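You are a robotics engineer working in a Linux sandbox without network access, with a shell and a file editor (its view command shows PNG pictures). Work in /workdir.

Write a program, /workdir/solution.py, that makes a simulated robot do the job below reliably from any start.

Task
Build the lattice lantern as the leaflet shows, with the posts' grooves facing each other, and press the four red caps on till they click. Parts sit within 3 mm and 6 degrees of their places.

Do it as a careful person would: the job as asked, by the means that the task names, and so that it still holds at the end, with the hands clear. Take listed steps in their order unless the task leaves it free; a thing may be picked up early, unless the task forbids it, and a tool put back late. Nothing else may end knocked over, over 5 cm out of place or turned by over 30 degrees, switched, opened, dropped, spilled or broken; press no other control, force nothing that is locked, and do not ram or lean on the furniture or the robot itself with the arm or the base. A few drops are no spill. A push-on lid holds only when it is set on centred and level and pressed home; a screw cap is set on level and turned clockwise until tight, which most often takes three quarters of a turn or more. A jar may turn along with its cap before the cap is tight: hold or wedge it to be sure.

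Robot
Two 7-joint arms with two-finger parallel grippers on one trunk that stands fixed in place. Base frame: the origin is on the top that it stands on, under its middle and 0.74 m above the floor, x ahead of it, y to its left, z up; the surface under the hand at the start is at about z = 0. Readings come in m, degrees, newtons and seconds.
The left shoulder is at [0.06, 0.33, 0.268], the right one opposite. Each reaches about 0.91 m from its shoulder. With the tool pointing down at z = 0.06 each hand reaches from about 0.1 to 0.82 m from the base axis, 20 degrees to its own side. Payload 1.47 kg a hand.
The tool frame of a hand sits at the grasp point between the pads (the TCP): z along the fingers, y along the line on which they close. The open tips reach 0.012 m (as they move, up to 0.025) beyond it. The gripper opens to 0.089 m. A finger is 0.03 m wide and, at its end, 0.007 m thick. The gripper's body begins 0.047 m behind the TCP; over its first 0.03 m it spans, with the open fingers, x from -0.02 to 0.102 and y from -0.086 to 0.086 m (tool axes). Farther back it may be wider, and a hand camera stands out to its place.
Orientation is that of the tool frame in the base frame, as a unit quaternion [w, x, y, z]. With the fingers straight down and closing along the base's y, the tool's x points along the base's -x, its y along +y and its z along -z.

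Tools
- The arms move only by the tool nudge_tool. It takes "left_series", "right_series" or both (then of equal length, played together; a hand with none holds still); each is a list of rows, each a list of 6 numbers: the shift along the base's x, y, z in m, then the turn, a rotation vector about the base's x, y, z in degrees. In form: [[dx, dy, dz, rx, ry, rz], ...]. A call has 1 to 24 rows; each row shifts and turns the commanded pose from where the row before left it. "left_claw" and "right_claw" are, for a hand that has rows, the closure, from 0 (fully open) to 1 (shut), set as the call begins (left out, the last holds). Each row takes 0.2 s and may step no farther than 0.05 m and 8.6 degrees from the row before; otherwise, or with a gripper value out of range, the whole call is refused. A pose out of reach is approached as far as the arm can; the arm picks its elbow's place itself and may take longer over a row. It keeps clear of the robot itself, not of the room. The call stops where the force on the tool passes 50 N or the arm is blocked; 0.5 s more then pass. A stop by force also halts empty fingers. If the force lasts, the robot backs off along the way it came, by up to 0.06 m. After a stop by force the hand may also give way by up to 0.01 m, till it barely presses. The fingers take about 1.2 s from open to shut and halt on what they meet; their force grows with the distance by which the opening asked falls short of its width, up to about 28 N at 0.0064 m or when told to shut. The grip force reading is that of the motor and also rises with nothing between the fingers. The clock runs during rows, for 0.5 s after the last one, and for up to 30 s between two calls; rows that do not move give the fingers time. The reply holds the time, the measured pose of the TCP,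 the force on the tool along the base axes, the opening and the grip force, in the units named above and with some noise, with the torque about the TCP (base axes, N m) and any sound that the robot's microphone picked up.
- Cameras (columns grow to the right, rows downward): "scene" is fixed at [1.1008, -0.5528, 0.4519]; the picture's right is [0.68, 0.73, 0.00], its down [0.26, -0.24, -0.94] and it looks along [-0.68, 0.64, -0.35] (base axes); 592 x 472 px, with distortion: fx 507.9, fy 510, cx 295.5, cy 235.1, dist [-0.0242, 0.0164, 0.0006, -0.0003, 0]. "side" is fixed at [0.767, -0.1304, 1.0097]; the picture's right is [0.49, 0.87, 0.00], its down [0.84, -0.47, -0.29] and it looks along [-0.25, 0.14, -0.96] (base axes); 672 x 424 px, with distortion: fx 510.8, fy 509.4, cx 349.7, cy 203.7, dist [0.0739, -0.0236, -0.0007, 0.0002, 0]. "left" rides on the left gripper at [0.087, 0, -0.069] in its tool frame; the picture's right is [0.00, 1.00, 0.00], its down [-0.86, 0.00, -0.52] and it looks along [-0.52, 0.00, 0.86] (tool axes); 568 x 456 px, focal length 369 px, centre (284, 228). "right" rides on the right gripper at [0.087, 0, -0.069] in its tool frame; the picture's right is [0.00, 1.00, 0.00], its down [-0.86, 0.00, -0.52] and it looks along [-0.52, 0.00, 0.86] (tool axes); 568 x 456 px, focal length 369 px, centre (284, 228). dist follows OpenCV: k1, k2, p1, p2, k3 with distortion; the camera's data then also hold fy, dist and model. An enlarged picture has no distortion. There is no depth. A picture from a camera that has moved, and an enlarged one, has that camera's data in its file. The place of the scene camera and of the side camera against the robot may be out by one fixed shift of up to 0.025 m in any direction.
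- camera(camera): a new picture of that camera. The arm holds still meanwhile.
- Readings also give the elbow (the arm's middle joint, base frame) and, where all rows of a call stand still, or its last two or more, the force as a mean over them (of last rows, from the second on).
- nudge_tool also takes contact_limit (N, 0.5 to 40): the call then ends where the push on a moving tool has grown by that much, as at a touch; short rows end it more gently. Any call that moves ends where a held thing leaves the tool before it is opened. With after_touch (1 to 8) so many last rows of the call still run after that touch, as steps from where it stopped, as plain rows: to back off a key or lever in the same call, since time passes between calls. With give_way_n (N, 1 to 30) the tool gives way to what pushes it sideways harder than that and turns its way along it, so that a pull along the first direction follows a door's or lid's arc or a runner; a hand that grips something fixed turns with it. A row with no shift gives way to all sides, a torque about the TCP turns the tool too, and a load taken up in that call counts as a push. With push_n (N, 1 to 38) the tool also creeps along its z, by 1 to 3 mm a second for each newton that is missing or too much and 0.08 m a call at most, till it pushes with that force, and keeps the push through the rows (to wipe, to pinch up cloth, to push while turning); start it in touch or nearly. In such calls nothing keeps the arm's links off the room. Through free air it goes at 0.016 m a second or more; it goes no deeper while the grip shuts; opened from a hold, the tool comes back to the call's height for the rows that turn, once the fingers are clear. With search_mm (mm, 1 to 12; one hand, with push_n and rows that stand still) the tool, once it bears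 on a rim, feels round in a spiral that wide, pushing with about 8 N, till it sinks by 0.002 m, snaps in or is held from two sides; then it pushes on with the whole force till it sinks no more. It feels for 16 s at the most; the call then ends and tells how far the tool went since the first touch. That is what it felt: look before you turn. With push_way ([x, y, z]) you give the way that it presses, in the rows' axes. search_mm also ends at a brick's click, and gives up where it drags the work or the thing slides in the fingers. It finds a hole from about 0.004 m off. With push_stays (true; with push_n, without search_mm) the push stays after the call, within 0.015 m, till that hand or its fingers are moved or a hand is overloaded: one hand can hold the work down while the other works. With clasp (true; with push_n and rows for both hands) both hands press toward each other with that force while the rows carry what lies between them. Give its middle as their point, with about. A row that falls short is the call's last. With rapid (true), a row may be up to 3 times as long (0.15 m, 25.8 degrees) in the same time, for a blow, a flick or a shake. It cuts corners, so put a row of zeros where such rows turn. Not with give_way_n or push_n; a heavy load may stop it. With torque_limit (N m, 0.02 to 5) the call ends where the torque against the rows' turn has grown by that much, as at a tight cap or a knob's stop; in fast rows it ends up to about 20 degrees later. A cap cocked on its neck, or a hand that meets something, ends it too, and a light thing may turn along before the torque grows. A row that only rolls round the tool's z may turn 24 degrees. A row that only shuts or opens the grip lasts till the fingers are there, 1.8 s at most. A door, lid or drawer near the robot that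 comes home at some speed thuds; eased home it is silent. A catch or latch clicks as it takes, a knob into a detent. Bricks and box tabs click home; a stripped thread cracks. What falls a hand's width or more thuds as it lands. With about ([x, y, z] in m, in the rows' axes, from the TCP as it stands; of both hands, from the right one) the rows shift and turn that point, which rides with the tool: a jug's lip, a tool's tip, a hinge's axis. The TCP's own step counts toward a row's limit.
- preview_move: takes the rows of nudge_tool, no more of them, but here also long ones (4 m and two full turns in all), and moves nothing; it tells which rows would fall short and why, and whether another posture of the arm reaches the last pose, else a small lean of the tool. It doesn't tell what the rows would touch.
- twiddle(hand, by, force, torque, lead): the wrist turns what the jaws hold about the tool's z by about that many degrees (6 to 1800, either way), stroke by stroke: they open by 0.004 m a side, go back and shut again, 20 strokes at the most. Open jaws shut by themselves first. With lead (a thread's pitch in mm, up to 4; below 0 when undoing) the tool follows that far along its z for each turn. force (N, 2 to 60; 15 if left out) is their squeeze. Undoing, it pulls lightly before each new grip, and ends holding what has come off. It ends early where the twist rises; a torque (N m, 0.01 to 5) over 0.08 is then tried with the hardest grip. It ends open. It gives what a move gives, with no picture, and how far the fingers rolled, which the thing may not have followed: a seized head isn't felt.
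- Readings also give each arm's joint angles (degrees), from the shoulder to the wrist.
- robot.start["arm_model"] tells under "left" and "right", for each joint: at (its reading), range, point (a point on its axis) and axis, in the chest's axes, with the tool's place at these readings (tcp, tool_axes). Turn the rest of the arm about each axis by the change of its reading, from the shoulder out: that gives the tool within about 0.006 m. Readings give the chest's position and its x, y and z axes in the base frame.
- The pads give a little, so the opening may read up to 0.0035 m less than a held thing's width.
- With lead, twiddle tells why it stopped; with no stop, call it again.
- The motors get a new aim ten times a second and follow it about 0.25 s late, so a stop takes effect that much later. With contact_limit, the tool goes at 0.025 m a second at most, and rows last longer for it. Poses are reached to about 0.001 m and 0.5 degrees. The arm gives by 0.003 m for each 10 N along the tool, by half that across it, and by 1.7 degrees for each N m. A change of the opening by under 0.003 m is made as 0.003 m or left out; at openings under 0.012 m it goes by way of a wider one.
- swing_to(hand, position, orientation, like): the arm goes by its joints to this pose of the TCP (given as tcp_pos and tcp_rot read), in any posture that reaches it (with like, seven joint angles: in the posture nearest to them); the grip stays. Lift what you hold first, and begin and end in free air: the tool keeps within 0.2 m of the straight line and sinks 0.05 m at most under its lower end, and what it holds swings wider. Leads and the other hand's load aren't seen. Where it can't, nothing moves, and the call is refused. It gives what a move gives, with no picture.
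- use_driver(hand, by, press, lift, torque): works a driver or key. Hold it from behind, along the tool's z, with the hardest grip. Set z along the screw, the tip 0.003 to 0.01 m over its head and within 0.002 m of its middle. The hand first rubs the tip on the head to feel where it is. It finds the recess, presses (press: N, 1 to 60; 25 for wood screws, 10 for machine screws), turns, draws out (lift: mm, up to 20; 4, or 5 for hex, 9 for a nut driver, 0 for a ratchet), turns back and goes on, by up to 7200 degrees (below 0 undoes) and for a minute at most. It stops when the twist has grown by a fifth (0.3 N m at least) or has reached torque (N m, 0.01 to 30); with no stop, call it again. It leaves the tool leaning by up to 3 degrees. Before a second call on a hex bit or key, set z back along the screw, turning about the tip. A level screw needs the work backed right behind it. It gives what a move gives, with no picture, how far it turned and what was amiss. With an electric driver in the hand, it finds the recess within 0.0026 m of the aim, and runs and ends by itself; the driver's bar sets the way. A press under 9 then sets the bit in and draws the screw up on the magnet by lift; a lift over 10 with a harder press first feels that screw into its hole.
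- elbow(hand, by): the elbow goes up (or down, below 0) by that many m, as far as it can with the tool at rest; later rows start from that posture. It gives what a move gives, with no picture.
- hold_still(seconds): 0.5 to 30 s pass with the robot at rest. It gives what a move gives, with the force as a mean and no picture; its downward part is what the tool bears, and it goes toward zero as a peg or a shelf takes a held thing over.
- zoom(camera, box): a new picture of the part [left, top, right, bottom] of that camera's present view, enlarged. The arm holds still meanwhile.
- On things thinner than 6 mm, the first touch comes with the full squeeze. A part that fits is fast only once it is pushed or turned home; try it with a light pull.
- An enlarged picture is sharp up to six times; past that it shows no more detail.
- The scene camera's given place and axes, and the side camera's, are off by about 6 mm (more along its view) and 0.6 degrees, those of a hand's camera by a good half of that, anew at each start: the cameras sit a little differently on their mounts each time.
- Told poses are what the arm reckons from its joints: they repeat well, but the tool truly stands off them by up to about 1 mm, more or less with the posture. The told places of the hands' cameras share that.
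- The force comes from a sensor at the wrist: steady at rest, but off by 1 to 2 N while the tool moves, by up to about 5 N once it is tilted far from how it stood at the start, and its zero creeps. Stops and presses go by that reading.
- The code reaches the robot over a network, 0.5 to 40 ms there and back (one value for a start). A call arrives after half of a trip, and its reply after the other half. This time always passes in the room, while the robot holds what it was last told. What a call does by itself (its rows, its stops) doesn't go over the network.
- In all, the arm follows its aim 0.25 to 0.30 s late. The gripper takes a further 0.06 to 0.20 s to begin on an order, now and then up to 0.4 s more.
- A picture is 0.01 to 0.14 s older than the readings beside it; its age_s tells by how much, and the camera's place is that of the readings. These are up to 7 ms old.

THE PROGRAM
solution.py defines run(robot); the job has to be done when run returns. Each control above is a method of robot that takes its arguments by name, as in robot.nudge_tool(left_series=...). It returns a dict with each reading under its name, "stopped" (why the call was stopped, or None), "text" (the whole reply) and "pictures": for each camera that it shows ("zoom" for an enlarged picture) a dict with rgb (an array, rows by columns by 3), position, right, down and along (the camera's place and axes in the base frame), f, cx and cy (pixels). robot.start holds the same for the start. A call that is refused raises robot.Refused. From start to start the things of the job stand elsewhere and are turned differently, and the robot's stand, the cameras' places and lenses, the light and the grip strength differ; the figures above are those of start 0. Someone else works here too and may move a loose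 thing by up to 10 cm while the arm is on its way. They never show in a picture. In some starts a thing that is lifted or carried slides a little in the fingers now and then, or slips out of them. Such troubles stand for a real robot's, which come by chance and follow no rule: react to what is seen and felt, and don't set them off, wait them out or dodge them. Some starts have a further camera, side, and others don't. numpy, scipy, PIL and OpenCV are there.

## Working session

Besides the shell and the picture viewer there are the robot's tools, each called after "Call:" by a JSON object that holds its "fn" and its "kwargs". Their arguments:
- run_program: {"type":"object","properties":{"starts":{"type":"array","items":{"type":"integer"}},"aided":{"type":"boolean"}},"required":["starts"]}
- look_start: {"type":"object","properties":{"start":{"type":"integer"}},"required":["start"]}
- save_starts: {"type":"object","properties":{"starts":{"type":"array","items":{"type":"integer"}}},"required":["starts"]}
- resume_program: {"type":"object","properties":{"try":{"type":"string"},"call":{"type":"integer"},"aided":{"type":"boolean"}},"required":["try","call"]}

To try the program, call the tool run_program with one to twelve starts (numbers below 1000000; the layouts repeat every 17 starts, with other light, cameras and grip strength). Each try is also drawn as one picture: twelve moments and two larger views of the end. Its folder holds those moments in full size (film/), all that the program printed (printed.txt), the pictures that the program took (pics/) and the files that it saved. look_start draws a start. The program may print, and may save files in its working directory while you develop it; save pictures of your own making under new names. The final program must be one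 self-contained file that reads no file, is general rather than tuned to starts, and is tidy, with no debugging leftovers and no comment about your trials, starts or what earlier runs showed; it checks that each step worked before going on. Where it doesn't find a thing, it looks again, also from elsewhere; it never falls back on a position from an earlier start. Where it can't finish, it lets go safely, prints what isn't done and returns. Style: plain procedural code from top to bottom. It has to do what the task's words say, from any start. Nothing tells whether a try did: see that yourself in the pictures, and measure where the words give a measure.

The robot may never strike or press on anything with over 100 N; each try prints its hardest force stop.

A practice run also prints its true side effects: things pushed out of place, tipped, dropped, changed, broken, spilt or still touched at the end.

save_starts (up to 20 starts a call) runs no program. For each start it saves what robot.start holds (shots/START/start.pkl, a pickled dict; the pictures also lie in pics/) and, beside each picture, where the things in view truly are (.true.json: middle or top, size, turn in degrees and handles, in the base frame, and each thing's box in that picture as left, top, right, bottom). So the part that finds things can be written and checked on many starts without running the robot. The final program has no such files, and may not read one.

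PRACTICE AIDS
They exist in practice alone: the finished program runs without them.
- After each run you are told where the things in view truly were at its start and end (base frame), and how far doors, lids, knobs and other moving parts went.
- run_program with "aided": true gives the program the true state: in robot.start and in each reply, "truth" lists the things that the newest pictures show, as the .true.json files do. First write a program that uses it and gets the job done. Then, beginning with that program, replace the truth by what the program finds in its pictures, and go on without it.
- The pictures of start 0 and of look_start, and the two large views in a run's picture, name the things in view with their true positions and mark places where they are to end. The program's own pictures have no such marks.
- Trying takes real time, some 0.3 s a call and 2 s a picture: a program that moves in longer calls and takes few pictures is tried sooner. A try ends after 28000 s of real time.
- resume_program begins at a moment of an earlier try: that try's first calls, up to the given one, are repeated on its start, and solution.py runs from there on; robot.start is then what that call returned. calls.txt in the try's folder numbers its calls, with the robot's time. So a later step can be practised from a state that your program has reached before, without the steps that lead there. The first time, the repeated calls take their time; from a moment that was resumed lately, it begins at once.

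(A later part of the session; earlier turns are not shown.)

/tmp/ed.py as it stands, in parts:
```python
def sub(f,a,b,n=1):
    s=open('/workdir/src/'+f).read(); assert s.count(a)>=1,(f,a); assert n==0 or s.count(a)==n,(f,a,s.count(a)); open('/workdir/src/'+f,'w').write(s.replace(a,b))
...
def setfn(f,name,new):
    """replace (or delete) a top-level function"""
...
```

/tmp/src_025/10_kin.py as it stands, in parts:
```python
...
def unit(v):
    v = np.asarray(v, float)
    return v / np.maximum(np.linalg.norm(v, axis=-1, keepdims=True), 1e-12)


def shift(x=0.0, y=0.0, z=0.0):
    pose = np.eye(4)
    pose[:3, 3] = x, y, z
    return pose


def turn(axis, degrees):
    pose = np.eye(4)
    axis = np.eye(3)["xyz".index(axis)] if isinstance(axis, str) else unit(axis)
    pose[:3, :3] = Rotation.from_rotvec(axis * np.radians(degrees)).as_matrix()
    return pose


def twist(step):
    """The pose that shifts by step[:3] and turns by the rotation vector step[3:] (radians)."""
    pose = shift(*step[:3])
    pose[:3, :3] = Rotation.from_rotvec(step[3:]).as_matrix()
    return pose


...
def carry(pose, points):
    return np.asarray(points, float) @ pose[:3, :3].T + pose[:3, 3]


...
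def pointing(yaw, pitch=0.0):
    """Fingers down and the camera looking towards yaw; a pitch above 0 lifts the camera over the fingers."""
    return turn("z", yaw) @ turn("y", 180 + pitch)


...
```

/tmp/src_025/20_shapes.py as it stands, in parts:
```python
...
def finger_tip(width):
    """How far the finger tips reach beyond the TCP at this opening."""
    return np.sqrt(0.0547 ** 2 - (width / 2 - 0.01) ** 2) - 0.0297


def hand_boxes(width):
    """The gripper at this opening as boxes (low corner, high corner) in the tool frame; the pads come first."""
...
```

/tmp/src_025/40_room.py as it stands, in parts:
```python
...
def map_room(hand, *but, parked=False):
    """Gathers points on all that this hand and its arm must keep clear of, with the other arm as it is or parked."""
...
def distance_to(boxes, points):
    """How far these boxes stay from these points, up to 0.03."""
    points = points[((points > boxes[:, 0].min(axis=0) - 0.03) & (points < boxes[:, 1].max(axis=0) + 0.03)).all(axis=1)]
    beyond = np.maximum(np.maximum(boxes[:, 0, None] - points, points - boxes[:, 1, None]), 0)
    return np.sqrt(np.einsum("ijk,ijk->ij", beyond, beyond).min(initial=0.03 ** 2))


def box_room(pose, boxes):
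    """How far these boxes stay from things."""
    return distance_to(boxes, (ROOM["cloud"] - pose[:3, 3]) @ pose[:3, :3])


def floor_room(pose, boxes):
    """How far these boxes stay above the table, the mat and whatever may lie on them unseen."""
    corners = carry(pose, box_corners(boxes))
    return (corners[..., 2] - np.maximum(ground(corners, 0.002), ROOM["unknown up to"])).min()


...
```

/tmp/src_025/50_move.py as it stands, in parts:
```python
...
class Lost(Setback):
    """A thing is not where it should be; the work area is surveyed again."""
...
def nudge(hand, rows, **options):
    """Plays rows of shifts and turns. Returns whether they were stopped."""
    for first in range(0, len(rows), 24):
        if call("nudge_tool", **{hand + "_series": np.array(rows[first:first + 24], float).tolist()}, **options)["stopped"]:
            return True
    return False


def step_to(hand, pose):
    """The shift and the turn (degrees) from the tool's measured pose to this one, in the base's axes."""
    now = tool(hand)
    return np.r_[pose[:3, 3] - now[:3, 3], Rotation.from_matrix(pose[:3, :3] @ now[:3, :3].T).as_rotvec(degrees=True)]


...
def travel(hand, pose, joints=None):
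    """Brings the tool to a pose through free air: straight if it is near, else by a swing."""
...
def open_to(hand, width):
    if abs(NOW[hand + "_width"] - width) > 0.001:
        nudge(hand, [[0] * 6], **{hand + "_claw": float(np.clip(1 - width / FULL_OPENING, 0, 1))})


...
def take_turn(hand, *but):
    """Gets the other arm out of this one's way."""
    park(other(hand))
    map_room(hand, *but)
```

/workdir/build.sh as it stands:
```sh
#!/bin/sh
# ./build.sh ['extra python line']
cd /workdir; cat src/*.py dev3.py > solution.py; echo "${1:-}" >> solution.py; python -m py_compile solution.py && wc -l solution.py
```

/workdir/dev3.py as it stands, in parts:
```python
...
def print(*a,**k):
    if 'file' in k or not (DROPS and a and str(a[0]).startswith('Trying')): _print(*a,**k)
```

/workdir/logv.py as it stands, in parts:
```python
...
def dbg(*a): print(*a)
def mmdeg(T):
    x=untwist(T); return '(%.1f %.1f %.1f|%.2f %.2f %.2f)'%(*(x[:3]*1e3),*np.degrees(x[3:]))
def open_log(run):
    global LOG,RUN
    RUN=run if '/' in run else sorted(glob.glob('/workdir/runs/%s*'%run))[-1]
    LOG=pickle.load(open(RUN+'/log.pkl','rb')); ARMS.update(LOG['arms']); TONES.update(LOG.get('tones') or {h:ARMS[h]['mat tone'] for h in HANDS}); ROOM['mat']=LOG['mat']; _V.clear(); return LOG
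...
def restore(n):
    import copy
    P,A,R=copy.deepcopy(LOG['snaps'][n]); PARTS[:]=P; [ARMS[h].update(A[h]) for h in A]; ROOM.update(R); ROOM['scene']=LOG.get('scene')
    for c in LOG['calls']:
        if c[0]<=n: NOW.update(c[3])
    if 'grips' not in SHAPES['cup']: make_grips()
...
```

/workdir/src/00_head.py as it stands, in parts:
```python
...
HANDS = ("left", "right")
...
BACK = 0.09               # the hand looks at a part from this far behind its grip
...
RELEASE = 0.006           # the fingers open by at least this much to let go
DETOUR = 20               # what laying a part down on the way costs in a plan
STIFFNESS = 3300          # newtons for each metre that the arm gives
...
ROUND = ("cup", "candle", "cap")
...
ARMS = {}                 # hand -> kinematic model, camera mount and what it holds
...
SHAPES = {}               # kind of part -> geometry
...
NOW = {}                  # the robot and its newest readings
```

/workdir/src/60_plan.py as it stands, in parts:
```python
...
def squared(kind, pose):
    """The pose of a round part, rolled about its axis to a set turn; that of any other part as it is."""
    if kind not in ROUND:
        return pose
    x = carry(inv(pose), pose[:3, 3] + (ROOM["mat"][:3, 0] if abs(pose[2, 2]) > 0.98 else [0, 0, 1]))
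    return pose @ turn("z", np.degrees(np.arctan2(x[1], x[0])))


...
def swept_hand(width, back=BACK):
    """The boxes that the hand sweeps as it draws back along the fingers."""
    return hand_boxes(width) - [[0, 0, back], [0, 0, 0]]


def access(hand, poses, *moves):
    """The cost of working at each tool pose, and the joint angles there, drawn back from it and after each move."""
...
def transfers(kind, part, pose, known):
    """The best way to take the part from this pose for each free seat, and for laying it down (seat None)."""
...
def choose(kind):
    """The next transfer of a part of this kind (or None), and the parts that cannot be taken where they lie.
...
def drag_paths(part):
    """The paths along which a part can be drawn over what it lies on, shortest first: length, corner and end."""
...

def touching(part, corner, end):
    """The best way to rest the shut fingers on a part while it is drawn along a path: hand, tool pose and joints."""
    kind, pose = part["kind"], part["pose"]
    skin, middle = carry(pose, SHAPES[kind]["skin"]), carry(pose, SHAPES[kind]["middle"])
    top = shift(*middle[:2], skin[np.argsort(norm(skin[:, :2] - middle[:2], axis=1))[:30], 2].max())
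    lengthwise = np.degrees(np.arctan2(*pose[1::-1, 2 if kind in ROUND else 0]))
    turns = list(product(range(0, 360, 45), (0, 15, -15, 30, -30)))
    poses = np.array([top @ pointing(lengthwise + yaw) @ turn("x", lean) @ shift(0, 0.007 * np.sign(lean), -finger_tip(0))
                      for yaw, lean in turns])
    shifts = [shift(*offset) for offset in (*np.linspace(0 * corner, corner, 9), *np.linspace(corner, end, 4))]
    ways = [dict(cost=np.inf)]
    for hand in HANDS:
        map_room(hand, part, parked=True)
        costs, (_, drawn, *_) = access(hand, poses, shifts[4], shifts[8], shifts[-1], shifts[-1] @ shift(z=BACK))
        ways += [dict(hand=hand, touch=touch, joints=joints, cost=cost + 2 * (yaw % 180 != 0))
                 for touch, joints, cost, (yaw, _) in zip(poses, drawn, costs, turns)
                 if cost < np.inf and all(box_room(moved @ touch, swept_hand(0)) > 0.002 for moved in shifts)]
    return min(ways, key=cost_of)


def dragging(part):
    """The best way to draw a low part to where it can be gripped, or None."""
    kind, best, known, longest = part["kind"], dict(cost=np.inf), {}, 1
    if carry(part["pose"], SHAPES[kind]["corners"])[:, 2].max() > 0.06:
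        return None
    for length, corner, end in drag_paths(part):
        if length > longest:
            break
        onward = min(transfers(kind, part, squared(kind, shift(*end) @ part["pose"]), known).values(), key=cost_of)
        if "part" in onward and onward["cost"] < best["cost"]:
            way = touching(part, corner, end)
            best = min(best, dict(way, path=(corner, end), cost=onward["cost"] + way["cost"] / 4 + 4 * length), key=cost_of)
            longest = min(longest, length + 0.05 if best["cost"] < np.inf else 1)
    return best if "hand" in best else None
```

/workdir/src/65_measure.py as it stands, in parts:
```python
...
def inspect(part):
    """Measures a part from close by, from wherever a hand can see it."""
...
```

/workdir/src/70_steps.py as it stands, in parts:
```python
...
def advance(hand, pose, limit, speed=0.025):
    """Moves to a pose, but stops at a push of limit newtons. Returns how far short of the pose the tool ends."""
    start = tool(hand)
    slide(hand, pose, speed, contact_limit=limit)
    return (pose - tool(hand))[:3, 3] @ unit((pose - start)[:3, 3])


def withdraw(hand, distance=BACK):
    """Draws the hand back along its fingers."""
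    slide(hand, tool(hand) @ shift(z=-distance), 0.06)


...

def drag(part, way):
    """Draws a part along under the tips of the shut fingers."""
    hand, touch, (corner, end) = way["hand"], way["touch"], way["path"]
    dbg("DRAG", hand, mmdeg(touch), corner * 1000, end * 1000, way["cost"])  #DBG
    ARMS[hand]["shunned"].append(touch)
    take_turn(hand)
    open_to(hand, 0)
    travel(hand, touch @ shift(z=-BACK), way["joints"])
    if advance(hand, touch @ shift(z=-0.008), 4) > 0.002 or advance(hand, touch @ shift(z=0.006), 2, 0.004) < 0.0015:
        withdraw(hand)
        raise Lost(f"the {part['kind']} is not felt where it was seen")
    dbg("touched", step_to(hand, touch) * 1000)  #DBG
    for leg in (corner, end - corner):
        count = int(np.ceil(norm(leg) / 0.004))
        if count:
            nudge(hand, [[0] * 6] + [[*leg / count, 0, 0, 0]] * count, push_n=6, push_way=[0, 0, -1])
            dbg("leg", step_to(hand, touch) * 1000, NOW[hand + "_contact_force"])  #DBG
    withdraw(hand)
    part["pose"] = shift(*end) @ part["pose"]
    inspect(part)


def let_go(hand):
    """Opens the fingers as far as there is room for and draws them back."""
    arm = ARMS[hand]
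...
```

```bash
cd /workdir && cat logv.py; echo ------; cat /tmp/t16.py; echo ------; cat dev3.py; grep -n 'frame' runs/028_start104/dbg.txt | sed -n '1,60p' | cut -c1-170 | tail -32
```

```text
exec(open('/workdir/off.py').read())
def dbg(*a): print(*a)
def mmdeg(T):
    x=untwist(T); return '(%.1f %.1f %.1f|%.2f %.2f %.2f)'%(*(x[:3]*1e3),*np.degrees(x[3:]))
def open_log(run):
    global LOG,RUN
    RUN=run if '/' in run else sorted(glob.glob('/workdir/runs/%s*'%run))[-1]
    LOG=pickle.load(open(RUN+'/log.pkl','rb')); ARMS.update(LOG['arms']); TONES.update(LOG.get('tones') or {h:ARMS[h]['mat tone'] for h in HANDS}); ROOM['mat']=LOG['mat']; _V.clear(); return LOG
_V={}
def picfile(n):
    fs=sorted(glob.glob(RUN+'/pics/*.png'),key=lambda f:int(f.split('/')[-1].split('_')[0])); fs=[f for f in fs if not f.split('/')[-1].startswith('000')]
    pics=[c[0] for c in LOG['calls'] if c[1] in('camera','zoom')]
    return fs[pics.index(n)+len(fs)-len(pics)]
def full(v):
    v=dict(v); v['image']=np.float32(cv2.imread(picfile(v['call']))[...,::-1])
    v.setdefault('camera',v.get('hand'))
    if v['camera']=='scene':
        v['clear']=np.ones(v['image'].shape[:2],np.float32)
        for T,w in v['hands']:
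            for c in carry(T,box_corners(hand_boxes(w))): blank_out(v,c)
        return v
    a=ARMS[v['camera']]; keep=a['mount']; a['mount']=inv(v['tool'])@v['pose']; mount_view(v); a['mount']=keep
    return v
def calls(a=0,b=10**9):
    for n,name,k,r in LOG['calls']:
        if a<=n<=b:
            h=k.get('hand') or k.get('camera') or ('left' if 'left_series' in k else 'right')
            s=''
            if name=='nudge_tool':
                R=np.array(k[h+'_series']); s='%d rows sum %s'%(len(R),np.r_[R.sum(0)[:3]*1e3,R.sum(0)[3:]].round(1).tolist())+''.join(' %s=%s'%(x,np.round(y,3)) for x,y in k.items() if 'series' not in x)
            if name=='swing_to': s='like %s'%np.round(k['like']).astype(int).tolist()
            if h+'_tcp_pos' in r: s+=' -> %s F%s M%s w%.1f'%((np.array(r[h+'_tcp_pos'])*1e3).round(1).tolist(),r[h+'_contact_force'],r[h+'_moment'],r[h+'_width']*1e3)+(' q%s'%np.round(r[h+'_joint angles']).astype(int).tolist() if name=='swing_to' else '')
            print(n,name[:5],h[0],s,(r.get('stopped') or '')[-60:])
def fits_at(n,who=None): return [f for f in LOG['fits'] if f['at']==n and (who is None or f['who']==who)]
def show(f,s=1,crop=None,moved=True):
    items=[(k,(f['result'][0] if moved else np.eye(4))@p) for k,p in f['items']]
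    return [draw(full(v),items,f['others']+v['held'],s=s,crop=crop) for v in f['views']]
def restore(n):
    import copy
    P,A,R=copy.deepcopy(LOG['snaps'][n]); PARTS[:]=P; [ARMS[h].update(A[h]) for h in A]; ROOM.update(R); ROOM['scene']=LOG.get('scene')
    for c in LOG['calls']:
        if c[0]<=n: NOW.update(c[3])
    if 'grips' not in SHAPES['cup']: make_grips()
def versus(*a): return ''
------
exec(open('/workdir/logv.py').read())
import time
def dbg(*a): pass
for run,k in (('027_start94',523),('027_start88',742)):
    L=open_log(run); k=min(s for s in L['snaps'] if s>=k); restore(k); make_grips()
    PARTS[:]=[p for p in PARTS if p['kind'] not in('cup','candle')]
    p=loose('panel')[0]; print(run,k,'mat',mmdeg(ROOM['mat']),carry(inv(ROOM['mat']),carry(p['pose'],SHAPES['panel']['middle']))*1e3)
    t=time.time(); w,st=choose('panel'); print('choose',w and (w['hand'],w['cost'],w['scoop']),time.time()-t)
    ps=drag_paths(p); print(len(ps),np.array([q[2][:2] for q in ps]).min(0),np.array([q[2][:2] for q in ps]).max(0))
    t=time.time(); d=dragging(p); print('drag',d and (d['hand'],d['path'],d['cost']),time.time()-t)
    home=p['pose'].copy(); rng=np.random.default_rng(1)
    if run.endswith('94'):
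      for i in range(14):
        while 1:
            p['pose']=ROOM['mat']@shift(rng.uniform(-.13,.13),rng.uniform(-.25,.35),MAT_TOP)@turn('z',rng.uniform(0,90))@resting('panel',turn('x',90))
            if all(outside(kk,carry(inv(q)@p['pose'],SHAPES['panel']['skin'])).min()>0.001 for kk,q in standing(p)): break
        t=time.time(); w,st=choose('panel'); d=None if w else dragging(p)
        print((carry(inv(ROOM['mat']),carry(p['pose'],SHAPES['panel']['middle']))[:2]*1e3).round(), 'grip' if w else d and (d['hand'],(d['path'][1][:2]*1e3).round(),round(d['cost'],1)),round(time.time()-t))
------

# ================= development only
import pickle, time as _time, traceback as _tb
np.set_printoptions(precision=1,suppress=True,linewidth=220)
NOW['calls']=0; FITS=[]; CALLS=[]; EVENTS=[]
def mmdeg(T):
    x=untwist(T); return '(%.1f %.1f %.1f|%.2f %.2f %.2f)'%(*(x[:3]*1e3),*np.degrees(x[3:]))
def dbg(*a):
    if a[0]=='SETBACK': NOW['setbacks']=NOW.get('setbacks',0)+1
    with open('dbg.txt','a') as f: print('[%d %.0fs]'%(NOW['calls'],NOW.get('time_s',0)),*[round(float(x),4) if isinstance(x,(float,np.floating)) else x for x in a],file=f)
_KIND={'oak lantern base':'base','red candle cup':'cup','battery candle':'candle','grooved walnut post':'post','lattice panel':'panel','maple rail':'rail','oak top frame':'frame'}
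def versus(kind,poses):
    out=''
    for p in poses:
        m=carry(p,SHAPES[kind]['middle']); ts=[t for t in NOW.get('truth',[]) if _KIND.get(t['name'])==kind and 'centre' in t]
        if ts:
            t=min(ts,key=lambda t:norm(m-t['centre'])); out+=' vs truth %s yaw %.1f'%(((m-t['centre'])*1e3).round(1).tolist(),(heading(p)-t.get('yaw',0)+45)%90-45)
    return out
_call=call
def call(name,**k):
    NOW['calls']+=1
    try: r=_call(name,**k)
    except Exception as e:
        dbg('REFUSED',name,e); NOW['calls']-=1; raise
    CALLS.append((NOW['calls'],name,k,{a:b for a,b in r.items() if a not in('pictures','arm_model')}))
    if 'truth' in r: NOW['truth']=r['truth']
    if r.get('stopped') and 'as much as was asked' not in r['stopped']: dbg('STOPPED',name,r['stopped'])
    for a in r:
        if 'sound' in a or 'heard' in a: dbg('SOUND',a,r[a])
    if name in('nudge_tool','swing_to') and 'left_joint angles' in r and 'left' in ARMS and 'tree' in ROOM:
        lf=[p for p in PARTS if p['kind']=='leaflet']
        if lf:
            d=norm(carry(lf[0]['pose'],SHAPES['leaflet']['skin'])[:,None]-arm_balls('left',joints_now('left'))[0][None],axis=2).min()-BALL
            if d<0.006: dbg('NEAR LEAFLET',d,joints_now('left'))
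    return r
_fit=fit
def _slim(v): return {a:b for a,b in v.items() if a in('pose','f','centre','camera','hands','tool','width','held','call')}
def fit(views,items,others,spread,pivot=None,**k):
    r=_fit(views,items,others,spread,pivot,**k)
    FITS.append(dict(at=NOW['calls'],who=_tb.extract_stack(limit=2)[0].name,views=[_slim(v) for v in views],items=items,others=others,spread=spread,pivot=pivot,result=r)); return r
import copy as _copy
SNAPS={}; MAXSET=8; RESUME=None
_holder=holder
def holder():
    SNAPS[NOW['calls']]=_copy.deepcopy((PARTS,{h:{k:v for k,v in a.items() if k!='lens'} for h,a in ARMS.items()},{k:v for k,v in ROOM.items() if k not in('tree','cloud','scene')}))
    dbg('-- checkpoint')
    return _holder()
_get_ready=get_ready
def get_ready(robot):
    global RESUME
    if robot.start['time_s']<0.5: return _get_ready(robot)
    def _t(r): return min(abs(float(l.split()[1])-robot.start['time_s']) for l in open('/workdir/runs/%s/calls.txt'%r[0]) if l.split()[0]==str(r[1]))
    RESUME=min(RESUME,key=_t); dbg('resume',RESUME,_t(RESUME))
    L=pickle.load(open('/workdir/runs/%s/log.pkl'%RESUME[0],'rb')); P,A,R=L['snaps'][RESUME[1]]; old='tones' not in L; R.setdefault('doubted',[]); R.setdefault('fumbled',[])
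    if old:
        st=pickle.load(open('/workdir/shots/%s/start.pkl'%RESUME[0].split('start')[1],'rb')); L['scene']=dict(to_view(st['pictures']['scene']),error=np.eye(4)); L['tones']={h:A[h]['mat tone'] for h in A}; L['tones']['scene']=mat_tone([L['scene']['image']]); [a.setdefault('tries',0) for a in A.values()]; [L['arms'][h].update(lens=to_view(st['pictures'][h])) for h in A]
    TONES.update(L['tones']); ROOM['scene']=L['scene']
    PARTS[:]=P; ARMS.update({h:dict(A[h],lens=L['arms'][h]['lens']) for h in A}); ROOM.update(R); NOW.update(robot.start,robot=robot,clicks=0,calls=RESUME[1]); make_shapes(); make_grips(); nudge('left',[[0]*6])
    if old: place_scene_camera()
    HOOK()
def HOOK(): pass
def dump():
    pickle.dump(dict(fits=FITS,calls=CALLS,arms=ARMS,parts=PARTS,mat=ROOM.get('mat'),snaps=SNAPS,tones=TONES,scene=ROOM.get('scene'),survey=NOW.get('dbg survey'),surveys=NOW.get('dbg surveys')),open('log.pkl','wb'))
_run=run
def run(robot):
    t=_time.time()
    try: _run(robot)
    except TestEnd: print('test ends')
    except Exception: print(_tb.format_exc())
    dump(); print('real',round(_time.time()-t),'cpu',round(_time.process_time()),'calls',NOW['calls'],'sim',NOW.get('time_s'))

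# ---- practice only: let chosen parts fall on the way, to try the recovery
DROPS={}; _rng=None; _armed=[None]; SEED=0; LAST='roof'; AGAIN={}; SKIP=()
class TestEnd(Exception): pass
def _drop(hand):
    dbg('TEST DROP',ARMS[hand]['held']['kind'],mmdeg(tool(hand)@ARMS[hand]['hold']))
    nudge(hand,[[0]*6],**{hand+'_claw':max(0.,1-(ARMS[hand]['width']+0.03)/FULL_OPENING)}); nudge(hand,[[0]*6]*2); nudge(hand,[[0]*6],**{hand+'_claw':1.0})
    raise Setback('test drop')
_fetch=fetch
def fetch(way):
    global _rng
    if _rng is None: _rng=np.random.default_rng(int(abs(ROOM['mat'][0,3]+ROOM['mat'][1,3])*1e7)+SEED)
    _fetch(way); k=way['part']['kind']; n=COUNTS[k]-len(free_seats(k)); hand=way['hand']
    if NOW.pop('again',0):
        for _ in range(60):
            p=tool(hand)@ARMS[hand]['hold']; low=carry(p,SHAPES[k]['corners'])[:,2].min()
            to=carry(ROOM['mat'],[_rng.uniform(-.12,.13),_rng.uniform(-.35,.35),_rng.uniform(.08,.16)-low+p[2,3]])
            pose=shift(*to)@turn('z',_rng.uniform(-60,60))@turn('x',_rng.uniform(-12,12))@turn('y',_rng.uniform(-12,12))@shift(*-p[:3,3])@tool(hand)
            if hand_room(hand,pose)>0.02:
                with suppress(Setback): travel(hand,pose); break
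        _drop(hand)
    if k in DROPS and not isinstance(DROPS[k],list): DROPS[k]=sorted(_rng.choice(COUNTS[k],DROPS[k],replace=False).tolist())
    if DROPS.get(k) and n>=DROPS[k][0] and way['seat'] is not None: DROPS[k].pop(0); _armed[0]=hand
_travel=travel
def travel(hand,pose,joints=None):
    if _armed[0]==hand and ARMS[hand]['held'] and joints is not None:
        _armed[0]=None; stops=route(hand,joints_now(hand),joints)
        if stops:
            pts=[joints_now(hand)]+stops; P=chain(ARMS[hand],pts)[:,7,:3,3]; d=np.r_[0,np.cumsum(norm(np.diff(P,axis=0),axis=1)+1e-3)]; u=_rng.uniform(0.02,0.9)*d[-1]
            for i in range(1,len(pts)):
                q=pts[i] if d[i]<u else pts[i-1]+(pts[i]-pts[i-1])*(u-d[i-1])/(d[i]-d[i-1])
                swing(hand,q,chain(ARMS[hand],q)[0,7])
                if d[i]>=u: break
            _drop(hand)
    return _travel(hand,pose,joints)
_work_on=work_on; _to_do=to_do
def to_do(): return [k for k in _to_do() if k not in SKIP]
def work_on(kind):
    global SKIP
    if NOW.get('kind')!=kind: NOW['setbacks']=0; NOW['kind']=kind
    if list(STEPS).index(kind)>list(STEPS).index(LAST): raise TestEnd()
    if NOW['setbacks']>MAXSET:
        dbg('TEST FAILED',kind)
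        if not DROPS or kind=='post' or any(a['held'] for a in ARMS.values()): raise TestEnd()
        SKIP+=(kind,)+dict(cup=('candle',),panel=('rail',),frame=('cap','roof')).get(kind,()); return
    n=len(built()); r=_work_on(kind)
    if len(built())>n:
        NOW['setbacks']=0
        if not free_seats(kind) and AGAIN.get(kind):   # take one out again and drop it once more
            AGAIN[kind]-=1; ps=[p for p in built() if p['kind']==kind]; p=ps[_rng.integers(len(ps))]; del p['seat']; p['misfit']=True; NOW['again']=1; dbg('TEST AGAIN',kind)
    return r
_print=print
def print(*a,**k):
    if 'file' in k or not (DROPS and a and str(a[0]).startswith('Trying')): _print(*a,**k)
3:[31 35s]    scores frame [(1.59, 0), (1.49, 0.1), (0.96, 0), (0.88, 0)]
4:[31 35s] stock frame 1 of 1 (408.0 -171.7 14.1|-0.77 0.81 89.91)
19:[70 94s]    scores frame [(1.81, 0), (1.81, 0), (0.95, 0), (0.9, 0)]
20:[70 94s] stock frame 1 of 1 (409.9 -162.5 12.0|0.14 -0.42 89.87)
306:[824 1055s] FETCH frame right seat 0 cost 0.2431 hold (0.0 55.0 25.6|-0.00 -180.00 0.00) open 0.066
307:[832 1063s]    scores frame [(1.8, 0), (1.8, 0), (0.85, 0), (0.85, 0)]
308:[832 1063s] measured frame (409.9 -162.5 12.0|0.14 -0.42 89.87) -> (409.5 -162.4 12.1|-0.09 0.03 89.95) 
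312:[842 1077s] DELIVER frame seat 0 rise 0.0 q [ 40.  14.   0.  95.  -0.  71. 130.]
317:[852 1088s] SETBACK the frame has left the fingers
319:[879 1120s]    scores frame [(0.9, 0), (0.89, 0.1), (0.89, 0), (0.88, 0.1)]
320:[879 1120s] stock frame 1 of 1 (591.6 497.0 0.8|1.39 0.55 90.30)
326:[888 1141s]    scores frame [(0.97, 0), (0.96, 0), (0.92, 0.1), (0.91, 0.1)]
327:[888 1141s] measured frame (591.6 497.0 0.8|1.39 0.55 90.30) -> (590.1 499.2 2.5|0.02 -0.45 90.00) 
330:[893 1162s] SETBACK the frame is not felt where it was seen
332:[920 1191s]    scores frame [(1.68, 0.1), (1.68, 0.1), (1.08, 0), (1.02, 0)]
333:[920 1191s] stock frame 1 of 1 (406.5 19.8 177.0|0.18 -0.28 -0.35)
339:[920 1191s] FETCH frame right seat 0 cost 0.176 hold (0.0 -55.0 25.6|180.00 -0.00 -0.00) open 0.066
340:[927 1210s]    scores frame [(1.7, 0)]
341:[927 1210s] measured frame (406.5 19.8 177.0|0.18 -0.28 -0.35) -> (406.2 19.6 177.2|-0.31 0.09 -0.42) 
345:[937 1223s] DELIVER frame seat 0 rise 0.0 q [  48.   14.    0.   95.   -0.   71. -132.]
351:[948 1237s] seat frame sights [ 9.6 15.   9.4  8.1  7.5  0.   0. ] moved [ 0.1 -0.2  0.3] -0.0011 base 
353:[952 1242s] hold frame ('(-0.2 -0.0 0.3|0.26 0.03 -0.06)', 1.88, 0.94) ('(-0.2 -0.0 0.3|0.26 0.03 -0.06)', 1.77, 0.94) (0.0 -0.0 -0.0|-0.00 -0.00 -0.00) 0.9412 
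358:[972 1266s] seated frame [-0.8  0.5  0.4] 0.1929 [(1.73, 0.89, 0), (1.68, 0.89, 0.05), (1.53, 0.89, 0.2)] 
465:[1307 1834s]   host frame (-0.0 -0.0 -0.0|-0.02 -0.08 0.04) 0.976 total (-0.8 0.4 0.3|0.15 0.00 0.06) 
473:[1322 1855s]   host frame (0.2 0.0 -0.0|-0.03 0.15 0.01) 0.9632 total (-0.7 0.5 0.3|0.12 0.16 0.06) 
```

```bash
cd /workdir && cat > /tmp/t17.py <<'E'
import re,glob,sys
exec(open('/workdir/logv.py').read())
def P(s):
    v=[float(x) for x in re.findall(r'-?[\d.]+',s)]; return twist(np.r_[np.array(v[:3])/1e3,np.radians(v[3:])])
R=[]
for f in sorted(glob.glob('/workdir/runs/02[0-9]*/dbg.txt')):
    ls=open(f).read().split('\n')
    for i,l in enumerate(ls):
        if ' DRAG ' in l:
            end=np.array([float(x) for x in re.findall(r'\[([^\]]*)\]',l)[-1].split()])
            T=P(re.findall(r'\(([^)]*\|[^)]*)\)',l)[0])
            m=next((x for x in ls[i+1:i+9] if ' measured ' in x),None)
            if not m or m.split()[3] not in SHAPES: continue
            kind=m.split()[3]; ps=re.findall(r'\(([^)]*\|[^)]*)\)',m)
            if len(ps)<2: continue
            a,b=[carry(P(s),SHAPES[kind]['middle'])*1e3 for s in ps[:2]]
            mv=(b-a+end)[:2]; R.append((kind,round(abs(np.degrees(np.arcsin(T[2,1])))),round(norm(end)),round(mv@end[:2]/norm(end)**2,2),f[14:26]))
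for k in sorted({r[:2] for r in R}): print(k,[(r[2],float(r[3])) for r in R if r[:2]==k])
E
python /tmp/t17.py; grep -n "unknown up to" src/*.py; grep -n -A8 'def ground' src/*.py; grep -n -A32 'def inspect' src/*.py
```

```text
('candle', 0) [(42, 0.25)]
('candle', 15) [(23, 0.85)]
('cap', 0) [(30, 0.26)]
('cap', 15) [(20, 0.62), (34, 0.18), (20, 0.05), (6, 0.98)]
('cup', 15) [(20, 0.12), (42, 0.65), (41, 0.33)]
('panel', 0) [(20, 3.4), (74, 1.03), (56, 0.07), (52, 0.01), (36, 0.33)]
('panel', 30) [(50, 0.22)]
('post', 0) [(64, 0.7), (54, 0.91)]
('post', 15) [(42, 0.46)]
('post', 30) [(63, 0.95), (41, 0.91), (63, 0.89)]
('rail', 0) [(140, 0.71), (101, 0.83), (26, 0.79), (20, 0.83), (300, 0.85), (62, 0.86)]
('rail', 15) [(41, 0.26), (40, 0.6), (241, 0.89), (40, 0.25), (12, 0.78), (12, 0.98), (20, 0.13), (140, 0.58), (103, 0.43)]
('rail', 30) [(44, 0.18), (50, 0.07), (45, -0.02), (64, 0.01), (60, 0.02), (43, -0.06), (42, 0.64), (40, 0.29)]
src/40_room.py:73:    return (corners[..., 2] - np.maximum(ground(corners, 0.002), ROOM["unknown up to"])).min()
src/55_look.py:209:    ROOM.update({"mat": ahead if mat is None else mat, "unknown up to": 0.27, "doubted": [], "fumbled": [],
src/55_look.py:216:    ROOM["unknown up to"] = 0.07
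src/55_look.py:225:    ROOM["unknown up to"] = 0
src/35_detect.py:40:def ground(points, margin=0.0):
src/35_detect.py-41-    """The height of the mat, grown by margin, or of the table under points."""
src/35_detect.py-42-    local = (points[..., :2] - ROOM["mat"][:2, 3]) @ ROOM["mat"][:2, :2]
src/35_detect.py-43-    return MAT_TOP * (np.abs(local) < MAT_HALF + margin).all(axis=-1)
src/35_detect.py-44-
src/35_detect.py-45-
src/35_detect.py-46-def grid(centre, half, cell):
src/35_detect.py-47-    """Points on the table, in rows along x, that cover a rectangle about a pose."""
src/35_detect.py-48-    x, y = np.meshgrid(np.arange(-half[0], half[0], cell), np.arange(-half[1], half[1], cell), indexing="ij")
src/65_measure.py:51:def inspect(part):
src/65_measure.py-52-    """Measures a part from close by, from wherever a hand can see it."""
src/65_measure.py-53-    part["inspected"] = True
src/65_measure.py-54-    middle = carry(part["pose"], SHAPES[part["kind"]]["middle"])
src/65_measure.py-55-    choices = [(hand, aimed(hand, middle, 0.2, yaw, pitch)) for hand in HANDS for yaw in range(0, 360, 45) for pitch in (0, 25)]
src/65_measure.py-56-    map_room("left", part, parked=True)
src/65_measure.py-57-    hand = go_to(choices, [2 * (not in_sight(hand, pose, middle)) for hand, pose in choices])
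src/65_measure.py-58-    if hand:
src/65_measure.py-59-        measure_part(hand, part)
src/65_measure.py-60-
src/65_measure.py-61-
src/65_measure.py-62-def snap_lantern(points):
src/65_measure.py-63-    """The fixed camera's view of these points, placed by the lantern's edges. It comes in a list, which may be empty."""
src/65_measure.py-64-    if not ROOM["scene"]["placed"]:
src/65_measure.py-65-        return []
src/65_measure.py-66-    view = snap_scene(points)
src/65_measure.py-67-    held = [(arm["held"]["kind"], tool(hand) @ arm["hold"]) for hand, arm in ARMS.items() if arm["held"]]
src/65_measure.py-68-    motion, support, _ = fit([view], [(part["kind"], part["pose"]) for part in built()], standing(*built()) + held,
src/65_measure.py-69-                             (1.5, 1.5, 1.5, 0.01, 0.01, 0.01))
src/65_measure.py-70-    dbg("  scene", mmdeg(motion), support)  #DBG
src/65_measure.py-71-    return [dict(view, pose=inv(motion) @ view["pose"]) if support > 0.4 else view]
src/65_measure.py-72-
src/65_measure.py-73-
src/65_measure.py-74-def measure_hold(hand, below):
src/65_measure.py-75-    """Measures how the part, held over a point, sits between the fingers. Returns whether it could be seen."""
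src/65_measure.py-76-    arm = ARMS[hand]
src/65_measure.py-77-    kind = arm["held"]["kind"]
src/65_measure.py-78-    box = around(kind, tool(hand) @ arm["hold"], 0.015)
src/65_measure.py-79-    views = [dict(snap(hand, box), held=[]), *snap_lantern(np.r_[box, below + 0.05 * STAR])]
src/65_measure.py-80-    pose, pads = views[0]["tool"] @ arm["hold"], views[0]["tool"] @ shift(z=0.012)
src/65_measure.py-81-    down = pads[:3, 1] * pads[2, 1] - [0, 0, 1]
src/65_measure.py-82-    slips = [*(0.6 * SAG * pads[:3, :3] @ [x, 0, z] for x, z in product((0, 1, -1), repeat=2)), SAG * down]
src/65_measure.py-83-    narrow, wide = (1, 0.5, 2, 0.7, 2, 1.5), (5, 1, 5, 1.5, 8, 4)
```

```bash
cd /workdir && cp -r src /tmp/src_028 && cat > /tmp/e1.py <<'E'
exec(open('/tmp/ed.py').read())
setfn('60_plan','touching','''def drawing_poses(kind, pose):
    """Tool poses with the shut fingers' tips on top of a part, to draw it along. Tips that lean hold it badly."""
    skin, middle = carry(pose, SHAPES[kind]["skin"]), carry(pose, SHAPES[kind]["middle"])
    top = shift(*middle[:2], skin[np.argsort(norm(skin[:, :2] - middle[:2], axis=1))[:30], 2].max())
    lengthwise = np.degrees(np.arctan2(*pose[1::-1, 2 if kind in ROUND else 0]))
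    return [dict(touch=top @ pointing(lengthwise + yaw) @ turn("x", lean) @ shift(0, 0.007 * np.sign(lean), -finger_tip(0)),
                 on_top=True, cost=4 + 2 * (yaw % 180 != 0) + abs(lean) / 5)
            for yaw, lean in product(range(0, 360, 45), (0, 15, -15, 30, -30))]


def pushing_poses(kind, pose, step):
    """Tool poses with the shut fingers low down behind a part, to push it by this step. A round part may roll off."""
    skin, middle = carry(pose, SHAPES[kind]["skin"]), carry(pose, SHAPES[kind]["middle"])
    track, ways = shift(*middle[:2]) @ turn("z", np.degrees(np.arctan2(step[1], step[0]))), []
    rear = carry(inv(track), skin)[:, 0].min()
    leans = [("x", 0), ("x", 15), ("x", -15), ("x", 30), ("x", -30), ("y", 20), ("y", -20)]
    for yaw, (axis, lean), aside in product(range(0, 360, 90), leans, (0, 0.007, -0.007)):
        for behind in np.arange(rear - 0.04, 0, 0.002):
            touch = track @ shift(behind, aside) @ turn(axis, lean) @ pointing(yaw) @ shift(z=-finger_tip(0))
            touch[2, 3] += 0.0025 - min(floor_room(moved @ touch, hand_boxes(0)) for moved in (shift(), shift(*step)))
            if distance_to(swept_hand(0), carry(inv(touch), skin)) < RUN_UP:
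                cost = 2 * (yaw % 180 == 0) + abs(lean) / 10 + 200 * abs(aside) + 6 * (kind in ROUND)
                if behind > rear - 0.04 and distance_to(hand_boxes(0), carry(inv(touch), skin - 0.008 * unit(step))) == 0:
                    ways.append(dict(touch=touch, on_top=False, cost=cost))
                break
    return ways


def touching(part, start, end):
    """The best way for the shut fingers to move a part straight from one offset to another."""
    kind, pose, step = part["kind"], shift(*start) @ part["pose"], end - start
    choices, ways = drawing_poses(kind, pose) + pushing_poses(kind, pose, step), [dict(cost=np.inf)]
    shifts = [shift(*offset) for offset in np.linspace(0, step + RUN_UP * unit(step), 9)]
    for hand in HANDS:
        map_room(hand, part, parked=True)
        clear = [way for way in choices if all(box_room(moved @ way["touch"], swept_hand(0)) > 0.002 for moved in shifts)]
        if clear:
            poses = np.array([way["touch"] for way in clear])
            costs, (_, drawn, *_) = access(hand, poses, shifts[4], shifts[8], shifts[8] @ shift(z=BACK))
            ways += [dict(way, hand=hand, step=step, joints=joints, cost=way["cost"] + cost)
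                     for way, joints, cost in zip(clear, drawn, costs)]
    return min(ways, key=cost_of)
''')
setfn('60_plan','dragging','''def dragging(part):
    """The first leg of the best way to move a low part to where it can be gripped, or None."""
    kind, best, known, tried, longest = part["kind"], dict(cost=np.inf), {}, {}, 1
    if carry(part["pose"], SHAPES[kind]["corners"])[:, 2].max() > 0.06:
        return None
    for length, corner, end in drag_paths(part):
        if length > longest:
            break
        legs = [(*a, *b) for a, b in ((0 * corner, corner), (corner, end)) if norm(b - a) > 0.003]
        if tried.get(legs[0], dict(cost=0))["cost"] == np.inf:
            continue
        onward = min(transfers(kind, part, squared(kind, shift(*end) @ part["pose"]), known).values(), key=cost_of)
        if "part" in onward and onward["cost"] < best["cost"]:
            tried.update({leg: touching(part, *np.reshape(leg, (2, 3))) for leg in legs if leg not in tried})
            cost = onward["cost"] + sum(tried[leg]["cost"] for leg in legs) / 4 + 4 * length
            best = min(best, dict(tried[legs[0]], cost=cost), key=cost_of)
            longest = min(longest, length + 0.05 if best["cost"] < np.inf else 1)
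    return best if "hand" in best else None
''')
setfn('70_steps','drag','''def drag(part, way):
    """Moves a part by a step with the shut fingers: drawn along under their tips, or pushed from behind."""
    hand, touch, step = way["hand"], way["touch"], way["step"]
    dbg("DRAG", hand, mmdeg(touch), way["on_top"], step * 1000, way["cost"])  #DBG
    ARMS[hand]["shunned"].append(touch)
    take_turn(hand)
    open_to(hand, 0)
    travel(hand, touch @ shift(z=-BACK), way["joints"])
    if (advance(hand, touch @ shift(z=-0.008), 4) > 0.002
            or (advance(hand, touch @ shift(z=0.006 * way["on_top"]), 2, 0.004) > 0.0015) != way["on_top"]):
        withdraw(hand)
        raise Lost(f"the {part['kind']} is not felt where it was seen")
    dbg("touched", step_to(hand, touch) * 1000)  #DBG
    if way["on_top"]:
        count = int(np.ceil(norm(step) / 0.004))
        nudge(hand, [[0] * 6] + [[*step / count, 0, 0, 0]] * count, push_n=6, push_way=[0, 0, -1])
    else:
        short = advance(hand, shift(*step + RUN_UP * unit(step)) @ touch, 4)
        step = step - np.clip(short, 0, norm(step)) * unit(step)
    dbg("leg", step_to(hand, touch) * 1000, NOW[hand + "_contact_force"])  #DBG
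    withdraw(hand)
    part["pose"] = shift(*step) @ part["pose"]
    inspect(part)
''')
sub('00_head','''DETOUR = 20 ''','''RUN_UP = 0.005            # fingers that are to push a part come down this far behind it
DETOUR = 20 ''')
E
cat /tmp/ed.py; python /tmp/e1.py; ./build.sh 'MAXSET=15'; cat off.py | head -20
cat > /tmp/t18.py <<'E'
exec(open('/workdir/logv.py').read())
import time
def dbg(*a): pass
for run,k,kind in (('028_start109',670,'rail'),('028_start109',712,'rail'),('028_start109',934,'rail'),('028_start109',994,'rail'),('028_start114',806,'rail'),('028_start114',829,'rail'),('028_start106',632,'rail'),('028_start114',1000,'cap')):
    L=open_log(run); k=min(s for s in L['snaps'] if s>=k); restore(k)
    t=time.time(); w,st=choose(kind)
    for p in st:
        d=dragging(p); print(run,k,mmdeg(p['pose']),d and (d['hand'],d['on_top'],(d['step']*1e3).round(),mmdeg(d['touch']),round(d['cost'],1)),round(time.time()-t),flush=True)
E
timeout 570 python /tmp/t18.py
```

```text
def sub(f,a,b,n=1):
    s=open('/workdir/src/'+f).read(); assert s.count(a)>=1,(f,a); assert n==0 or s.count(a)==n,(f,a,s.count(a)); open('/workdir/src/'+f,'w').write(s.replace(a,b))
import re
def setfn(f,name,new):
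    """replace (or delete) a top-level function"""
    s=open('/workdir/src/'+f).read()
    m=re.search(r'^def %s\(.*?(?=^\S|\Z)'%name,s,re.S|re.M) if False else None
    lines=s.split('\n'); i=[k for k,l in enumerate(lines) if l.startswith('def %s('%name)]; assert len(i)==1,(f,name,i); i=i[0]; j=i+1
    while j<len(lines) and (lines[j]=='' or lines[j][0]==' '): j+=1
    out=lines[:i]+(new.strip('\n').split('\n')+['',''] if new.strip() else [])+lines[j:]
    open('/workdir/src/'+f,'w').write('\n'.join(out).rstrip('\n')+'\n\n\n')
2324 solution.py
# offline helpers: exec the sources, load logs
import glob,pickle,time,sys
for f in sorted(glob.glob('/workdir/src/*.py')): exec(compile(open(f).read(),f,'exec'))
np.set_printoptions(precision=2,suppress=True,linewidth=200)
make_shapes(); DEBUG=[]
def tool_of(r,h):
    q=r[h+'_tcp_rot']; T=shift(*r[h+'_tcp_pos']); T[:3,:3]=Rotation.from_quat([*q[1:],q[0]]).as_matrix(); return T
def log_views(run):
    out=[]
    for n,k,r in pickle.load(open(run+'/log.pkl','rb')):
        if n in('zoom','camera') and k['camera'] in HANDS:
            h=k['camera']; c=r['pictures']['zoom' if n=='zoom' else h]
            P=shift(*c['position']); P[:3,:3]=Rotation.from_matrix(np.array([c['right'],c['down'],c['along']]).T).as_matrix()
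            im=c['rgb'].astype(np.float32); clear=np.ones(im.shape[:2],np.float32)
            out.append(dict(held=[],hand=h,pose=P,told=P.copy(),f=c['f'],centre=np.array([c['cx'],c['cy']])-0.5,image=im,clear=clear,tool=tool_of(r,h),width=r[h+'_width'],truth=r.get('truth'),r=r,zoom=n=='zoom'))
    for h in HANDS:
        t=np.concatenate([tones(v['image'])[::4,::4].reshape(-1,3) for v in out if v['hand']==h] or [np.zeros((1,3))])
        ARMS.setdefault(h,{})['mat tone']=np.median(t[greenish(t)],axis=0)
    return out
def draw(view,items,others=[],s=2,crop=None,col=(0,255,255)):Traceback (most recent call last):
  File "/tmp/e1.py", line 2, in <module>
    setfn('60_plan','touching','''def drawing_poses(kind, pose):
    ~~~~~^^^^^^^^^^^^^^^^^^^^^^^^^^^^^^^^^^^^^^^^^^^^^^^^^^^^^^^
        """Tool poses with the shut fingers' tips on top of a part, to draw it along. Tips that lean hold it badly."""
        ^^^^^^^^^^^^^^^^^^^^^^^^^^^^^^^^^^^^^^^^^^^^^^^^^^^^^^^^^^^^^^^^^^^^^^^^^^^^^^^^^^^^^^^^^^^^^^^^^^^^^^^^^^^^^^
    ...<39 lines>...
        return min(ways, key=cost_of)
        ^^^^^^^^^^^^^^^^^^^^^^^^^^^^^
    ''')
    ^^^^
  File "<string>", line 6, in setfn
FileNotFoundError: [Errno 2] No such file or directory: '/workdir/src/60_plan'
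Traceback (most recent call last):
  File "/tmp/t18.py", line 8, in <module>
    d=dragging(p); print(run,k,mmdeg(p['pose']),d and (d['hand'],d['on_top'],(d['step']*1e3).round(),mmdeg(d['touch']),round(d['cost'],1)),round(time.time()-t),flush=True)
                                                                 ~^^^^^^^^^^
KeyError: 'on_top'
```

```bash
cd /workdir && sed -i "s/'60_plan'/'60_plan.py'/; s/'70_steps'/'70_steps.py'/; s/'00_head'/'00_head.py'/" /tmp/e1.py && python /tmp/e1.py && ./build.sh 'MAXSET=15' && timeout 570 python /tmp/t18.py
```

```text
2356 solution.py
028_start109 670 (263.9 47.5 7.6|66.93 76.29 73.03) ('right', False, array([ 0., 20.,  0.]), '(273.6 -12.4 27.5|160.00 -0.35 -0.06)', np.float64(8.7)) 13
028_start109 712 (258.9 61.8 5.9|63.43 72.30 75.15) ('right', False, array([  1., 140.,   0.]), '(275.6 1.8 27.5|160.00 -0.35 -0.06)', np.float64(12.2)) 44
028_start109 934 (254.4 106.9 6.5|63.98 72.28 75.51) ('right', False, array([  0., 100.,   0.]), '(270.3 38.7 27.6|119.03 -119.55 -15.74)', np.float64(10.1)) 62
028_start109 994 (246.2 146.8 6.8|54.66 86.24 89.01) ('right', False, array([ 0., 60.,  0.]), '(268.1 83.0 27.6|119.03 -119.55 -15.74)', np.float64(10.7)) 51
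028_start114 806 (339.8 142.9 8.6|-69.90 -68.50 66.96) ('left', True, array([   0., -300.,    0.]), '(329.8 143.3 39.0|-125.01 129.51 0.00)', np.float64(10.5)) 30
028_start114 829 (342.3 -111.9 6.9|-70.03 -68.89 67.97) ('left', False, array([  0., -60.,   0.]), '(338.6 -47.0 29.9|0.00 -165.00 0.00)', np.float64(9.7)) 23
028_start106 632 (631.1 219.2 7.2|69.03 69.72 69.51) ('left', True, array([12., -0.,  0.]), '(641.1 219.3 37.7|126.76 127.80 -0.00)', np.float64(9.6)) 26
028_start114 1000 (702.4 461.0 12.0|63.22 -78.29 58.33) ('left', True, array([6., 0., 0.]), '(699.5 447.6 45.3|140.04 113.09 -0.00)', np.float64(23.9)) 53
```

```bash
cd /workdir && ./build.sh 'MAXSET=6; LAST="rail"; RESUME=[("028_start109",659)]' && sed -n '658,662p' runs/028_start109/calls.txt | cut -c1-120
```

```text
2356 solution.py
658 878.5 s zoom
659 879.0 s zoom
660 885.8 s swing_to
661 888.0 s swing_to
662 889.4 s swing_to
```

Call:
{"fn": "resume_program", "kwargs": {"try": "028_start109", "call": 659}}

```text
start 109: the program ran to its end; ended at 1332 s after 306 calls; force stops 0; side effects: none; picture: runs/029_start109/film.png
truly, at the start (base frame, m): oak lantern base middle [0.425, -0.08, 0.029], turned 90.0 degrees; red candle cup middle [0.586, -0.262, 0.024], turned 163.0 degrees; battery candle middle [0.555, -0.164, 0.037], turned 150.0 degrees; grooved walnut post middle [0.546, -0.405, 0.096], turned 90.0 degrees; lattice panel middle [0.492, 0.225, 0.064], turned 90.0 degrees; maple rail middle [0.273, 0.049, 0.007], turned -83.0 degrees; grooved walnut post middle [0.492, -0.405, 0.096], turned 90.0 degrees; lattice panel middle [0.444, 0.225, 0.064], turned 90.0 degrees; maple rail middle [0.374, 0.101, 0.022], turned -173.0 degrees; grooved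 walnut post middle [0.438, -0.405, 0.096], turned 90.0 degrees; lattice panel middle [0.396, 0.225, 0.064], turned 90.0 degrees; maple rail middle [0.608, 0.06, 0.022], turned 107.0 degrees; grooved walnut post middle [0.384, -0.405, 0.096], turned 90.0 degrees; lattice panel middle [0.348, 0.225, 0.064], turned 90.0 degrees; maple rail middle [0.492, 0.085, 0.022], turned 90.0 degrees; oak top frame middle [0.41, -0.263, 0.017], turned 90.0 degrees
truly, at the end (base frame, m): oak lantern base middle [0.425, -0.08, 0.029], turned 90.0 degrees; red candle cup middle [0.425, -0.08, 0.05], turned 101.0 degrees; battery candle middle [0.425, -0.081, 0.076], turned 88.0 degrees; grooved walnut post middle [0.371, -0.026, 0.098], turned -90.0 degrees; lattice panel middle [0.425, -0.026, 0.086], turned 0.0 degrees; maple rail middle [0.424, -0.026, 0.145], turned -180.0 degrees; grooved walnut post middle [0.371, -0.134, 0.098], turned 0.0 degrees; lattice panel middle [0.426, -0.135, 0.086], turned 0.0 degrees; maple rail middle [0.479, -0.08, 0.145], turned 90.0 degrees; grooved walnut post middle [0.479, -0.026, 0.098], turned -180.0 degrees; lattice panel middle [0.371, -0.081, 0.086], turned 90.0 degrees; maple rail middle [0.371, -0.081, 0.145], turned 90.0 degrees; grooved walnut post middle [0.479, -0.134, 0.098], turned 90.0 degrees; lattice panel middle [0.479, -0.08, 0.086], turned -90.0 degrees; maple rail middle [0.425, -0.135, 0.145], turned 180.0 degrees; oak top frame middle [0.41, -0.263, 0.017], turned 90.0 degrees
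Trying again: the rail lies otherwise than it seemed.
test ends
real 563 cpu 102 calls 965 sim 1331.4
```

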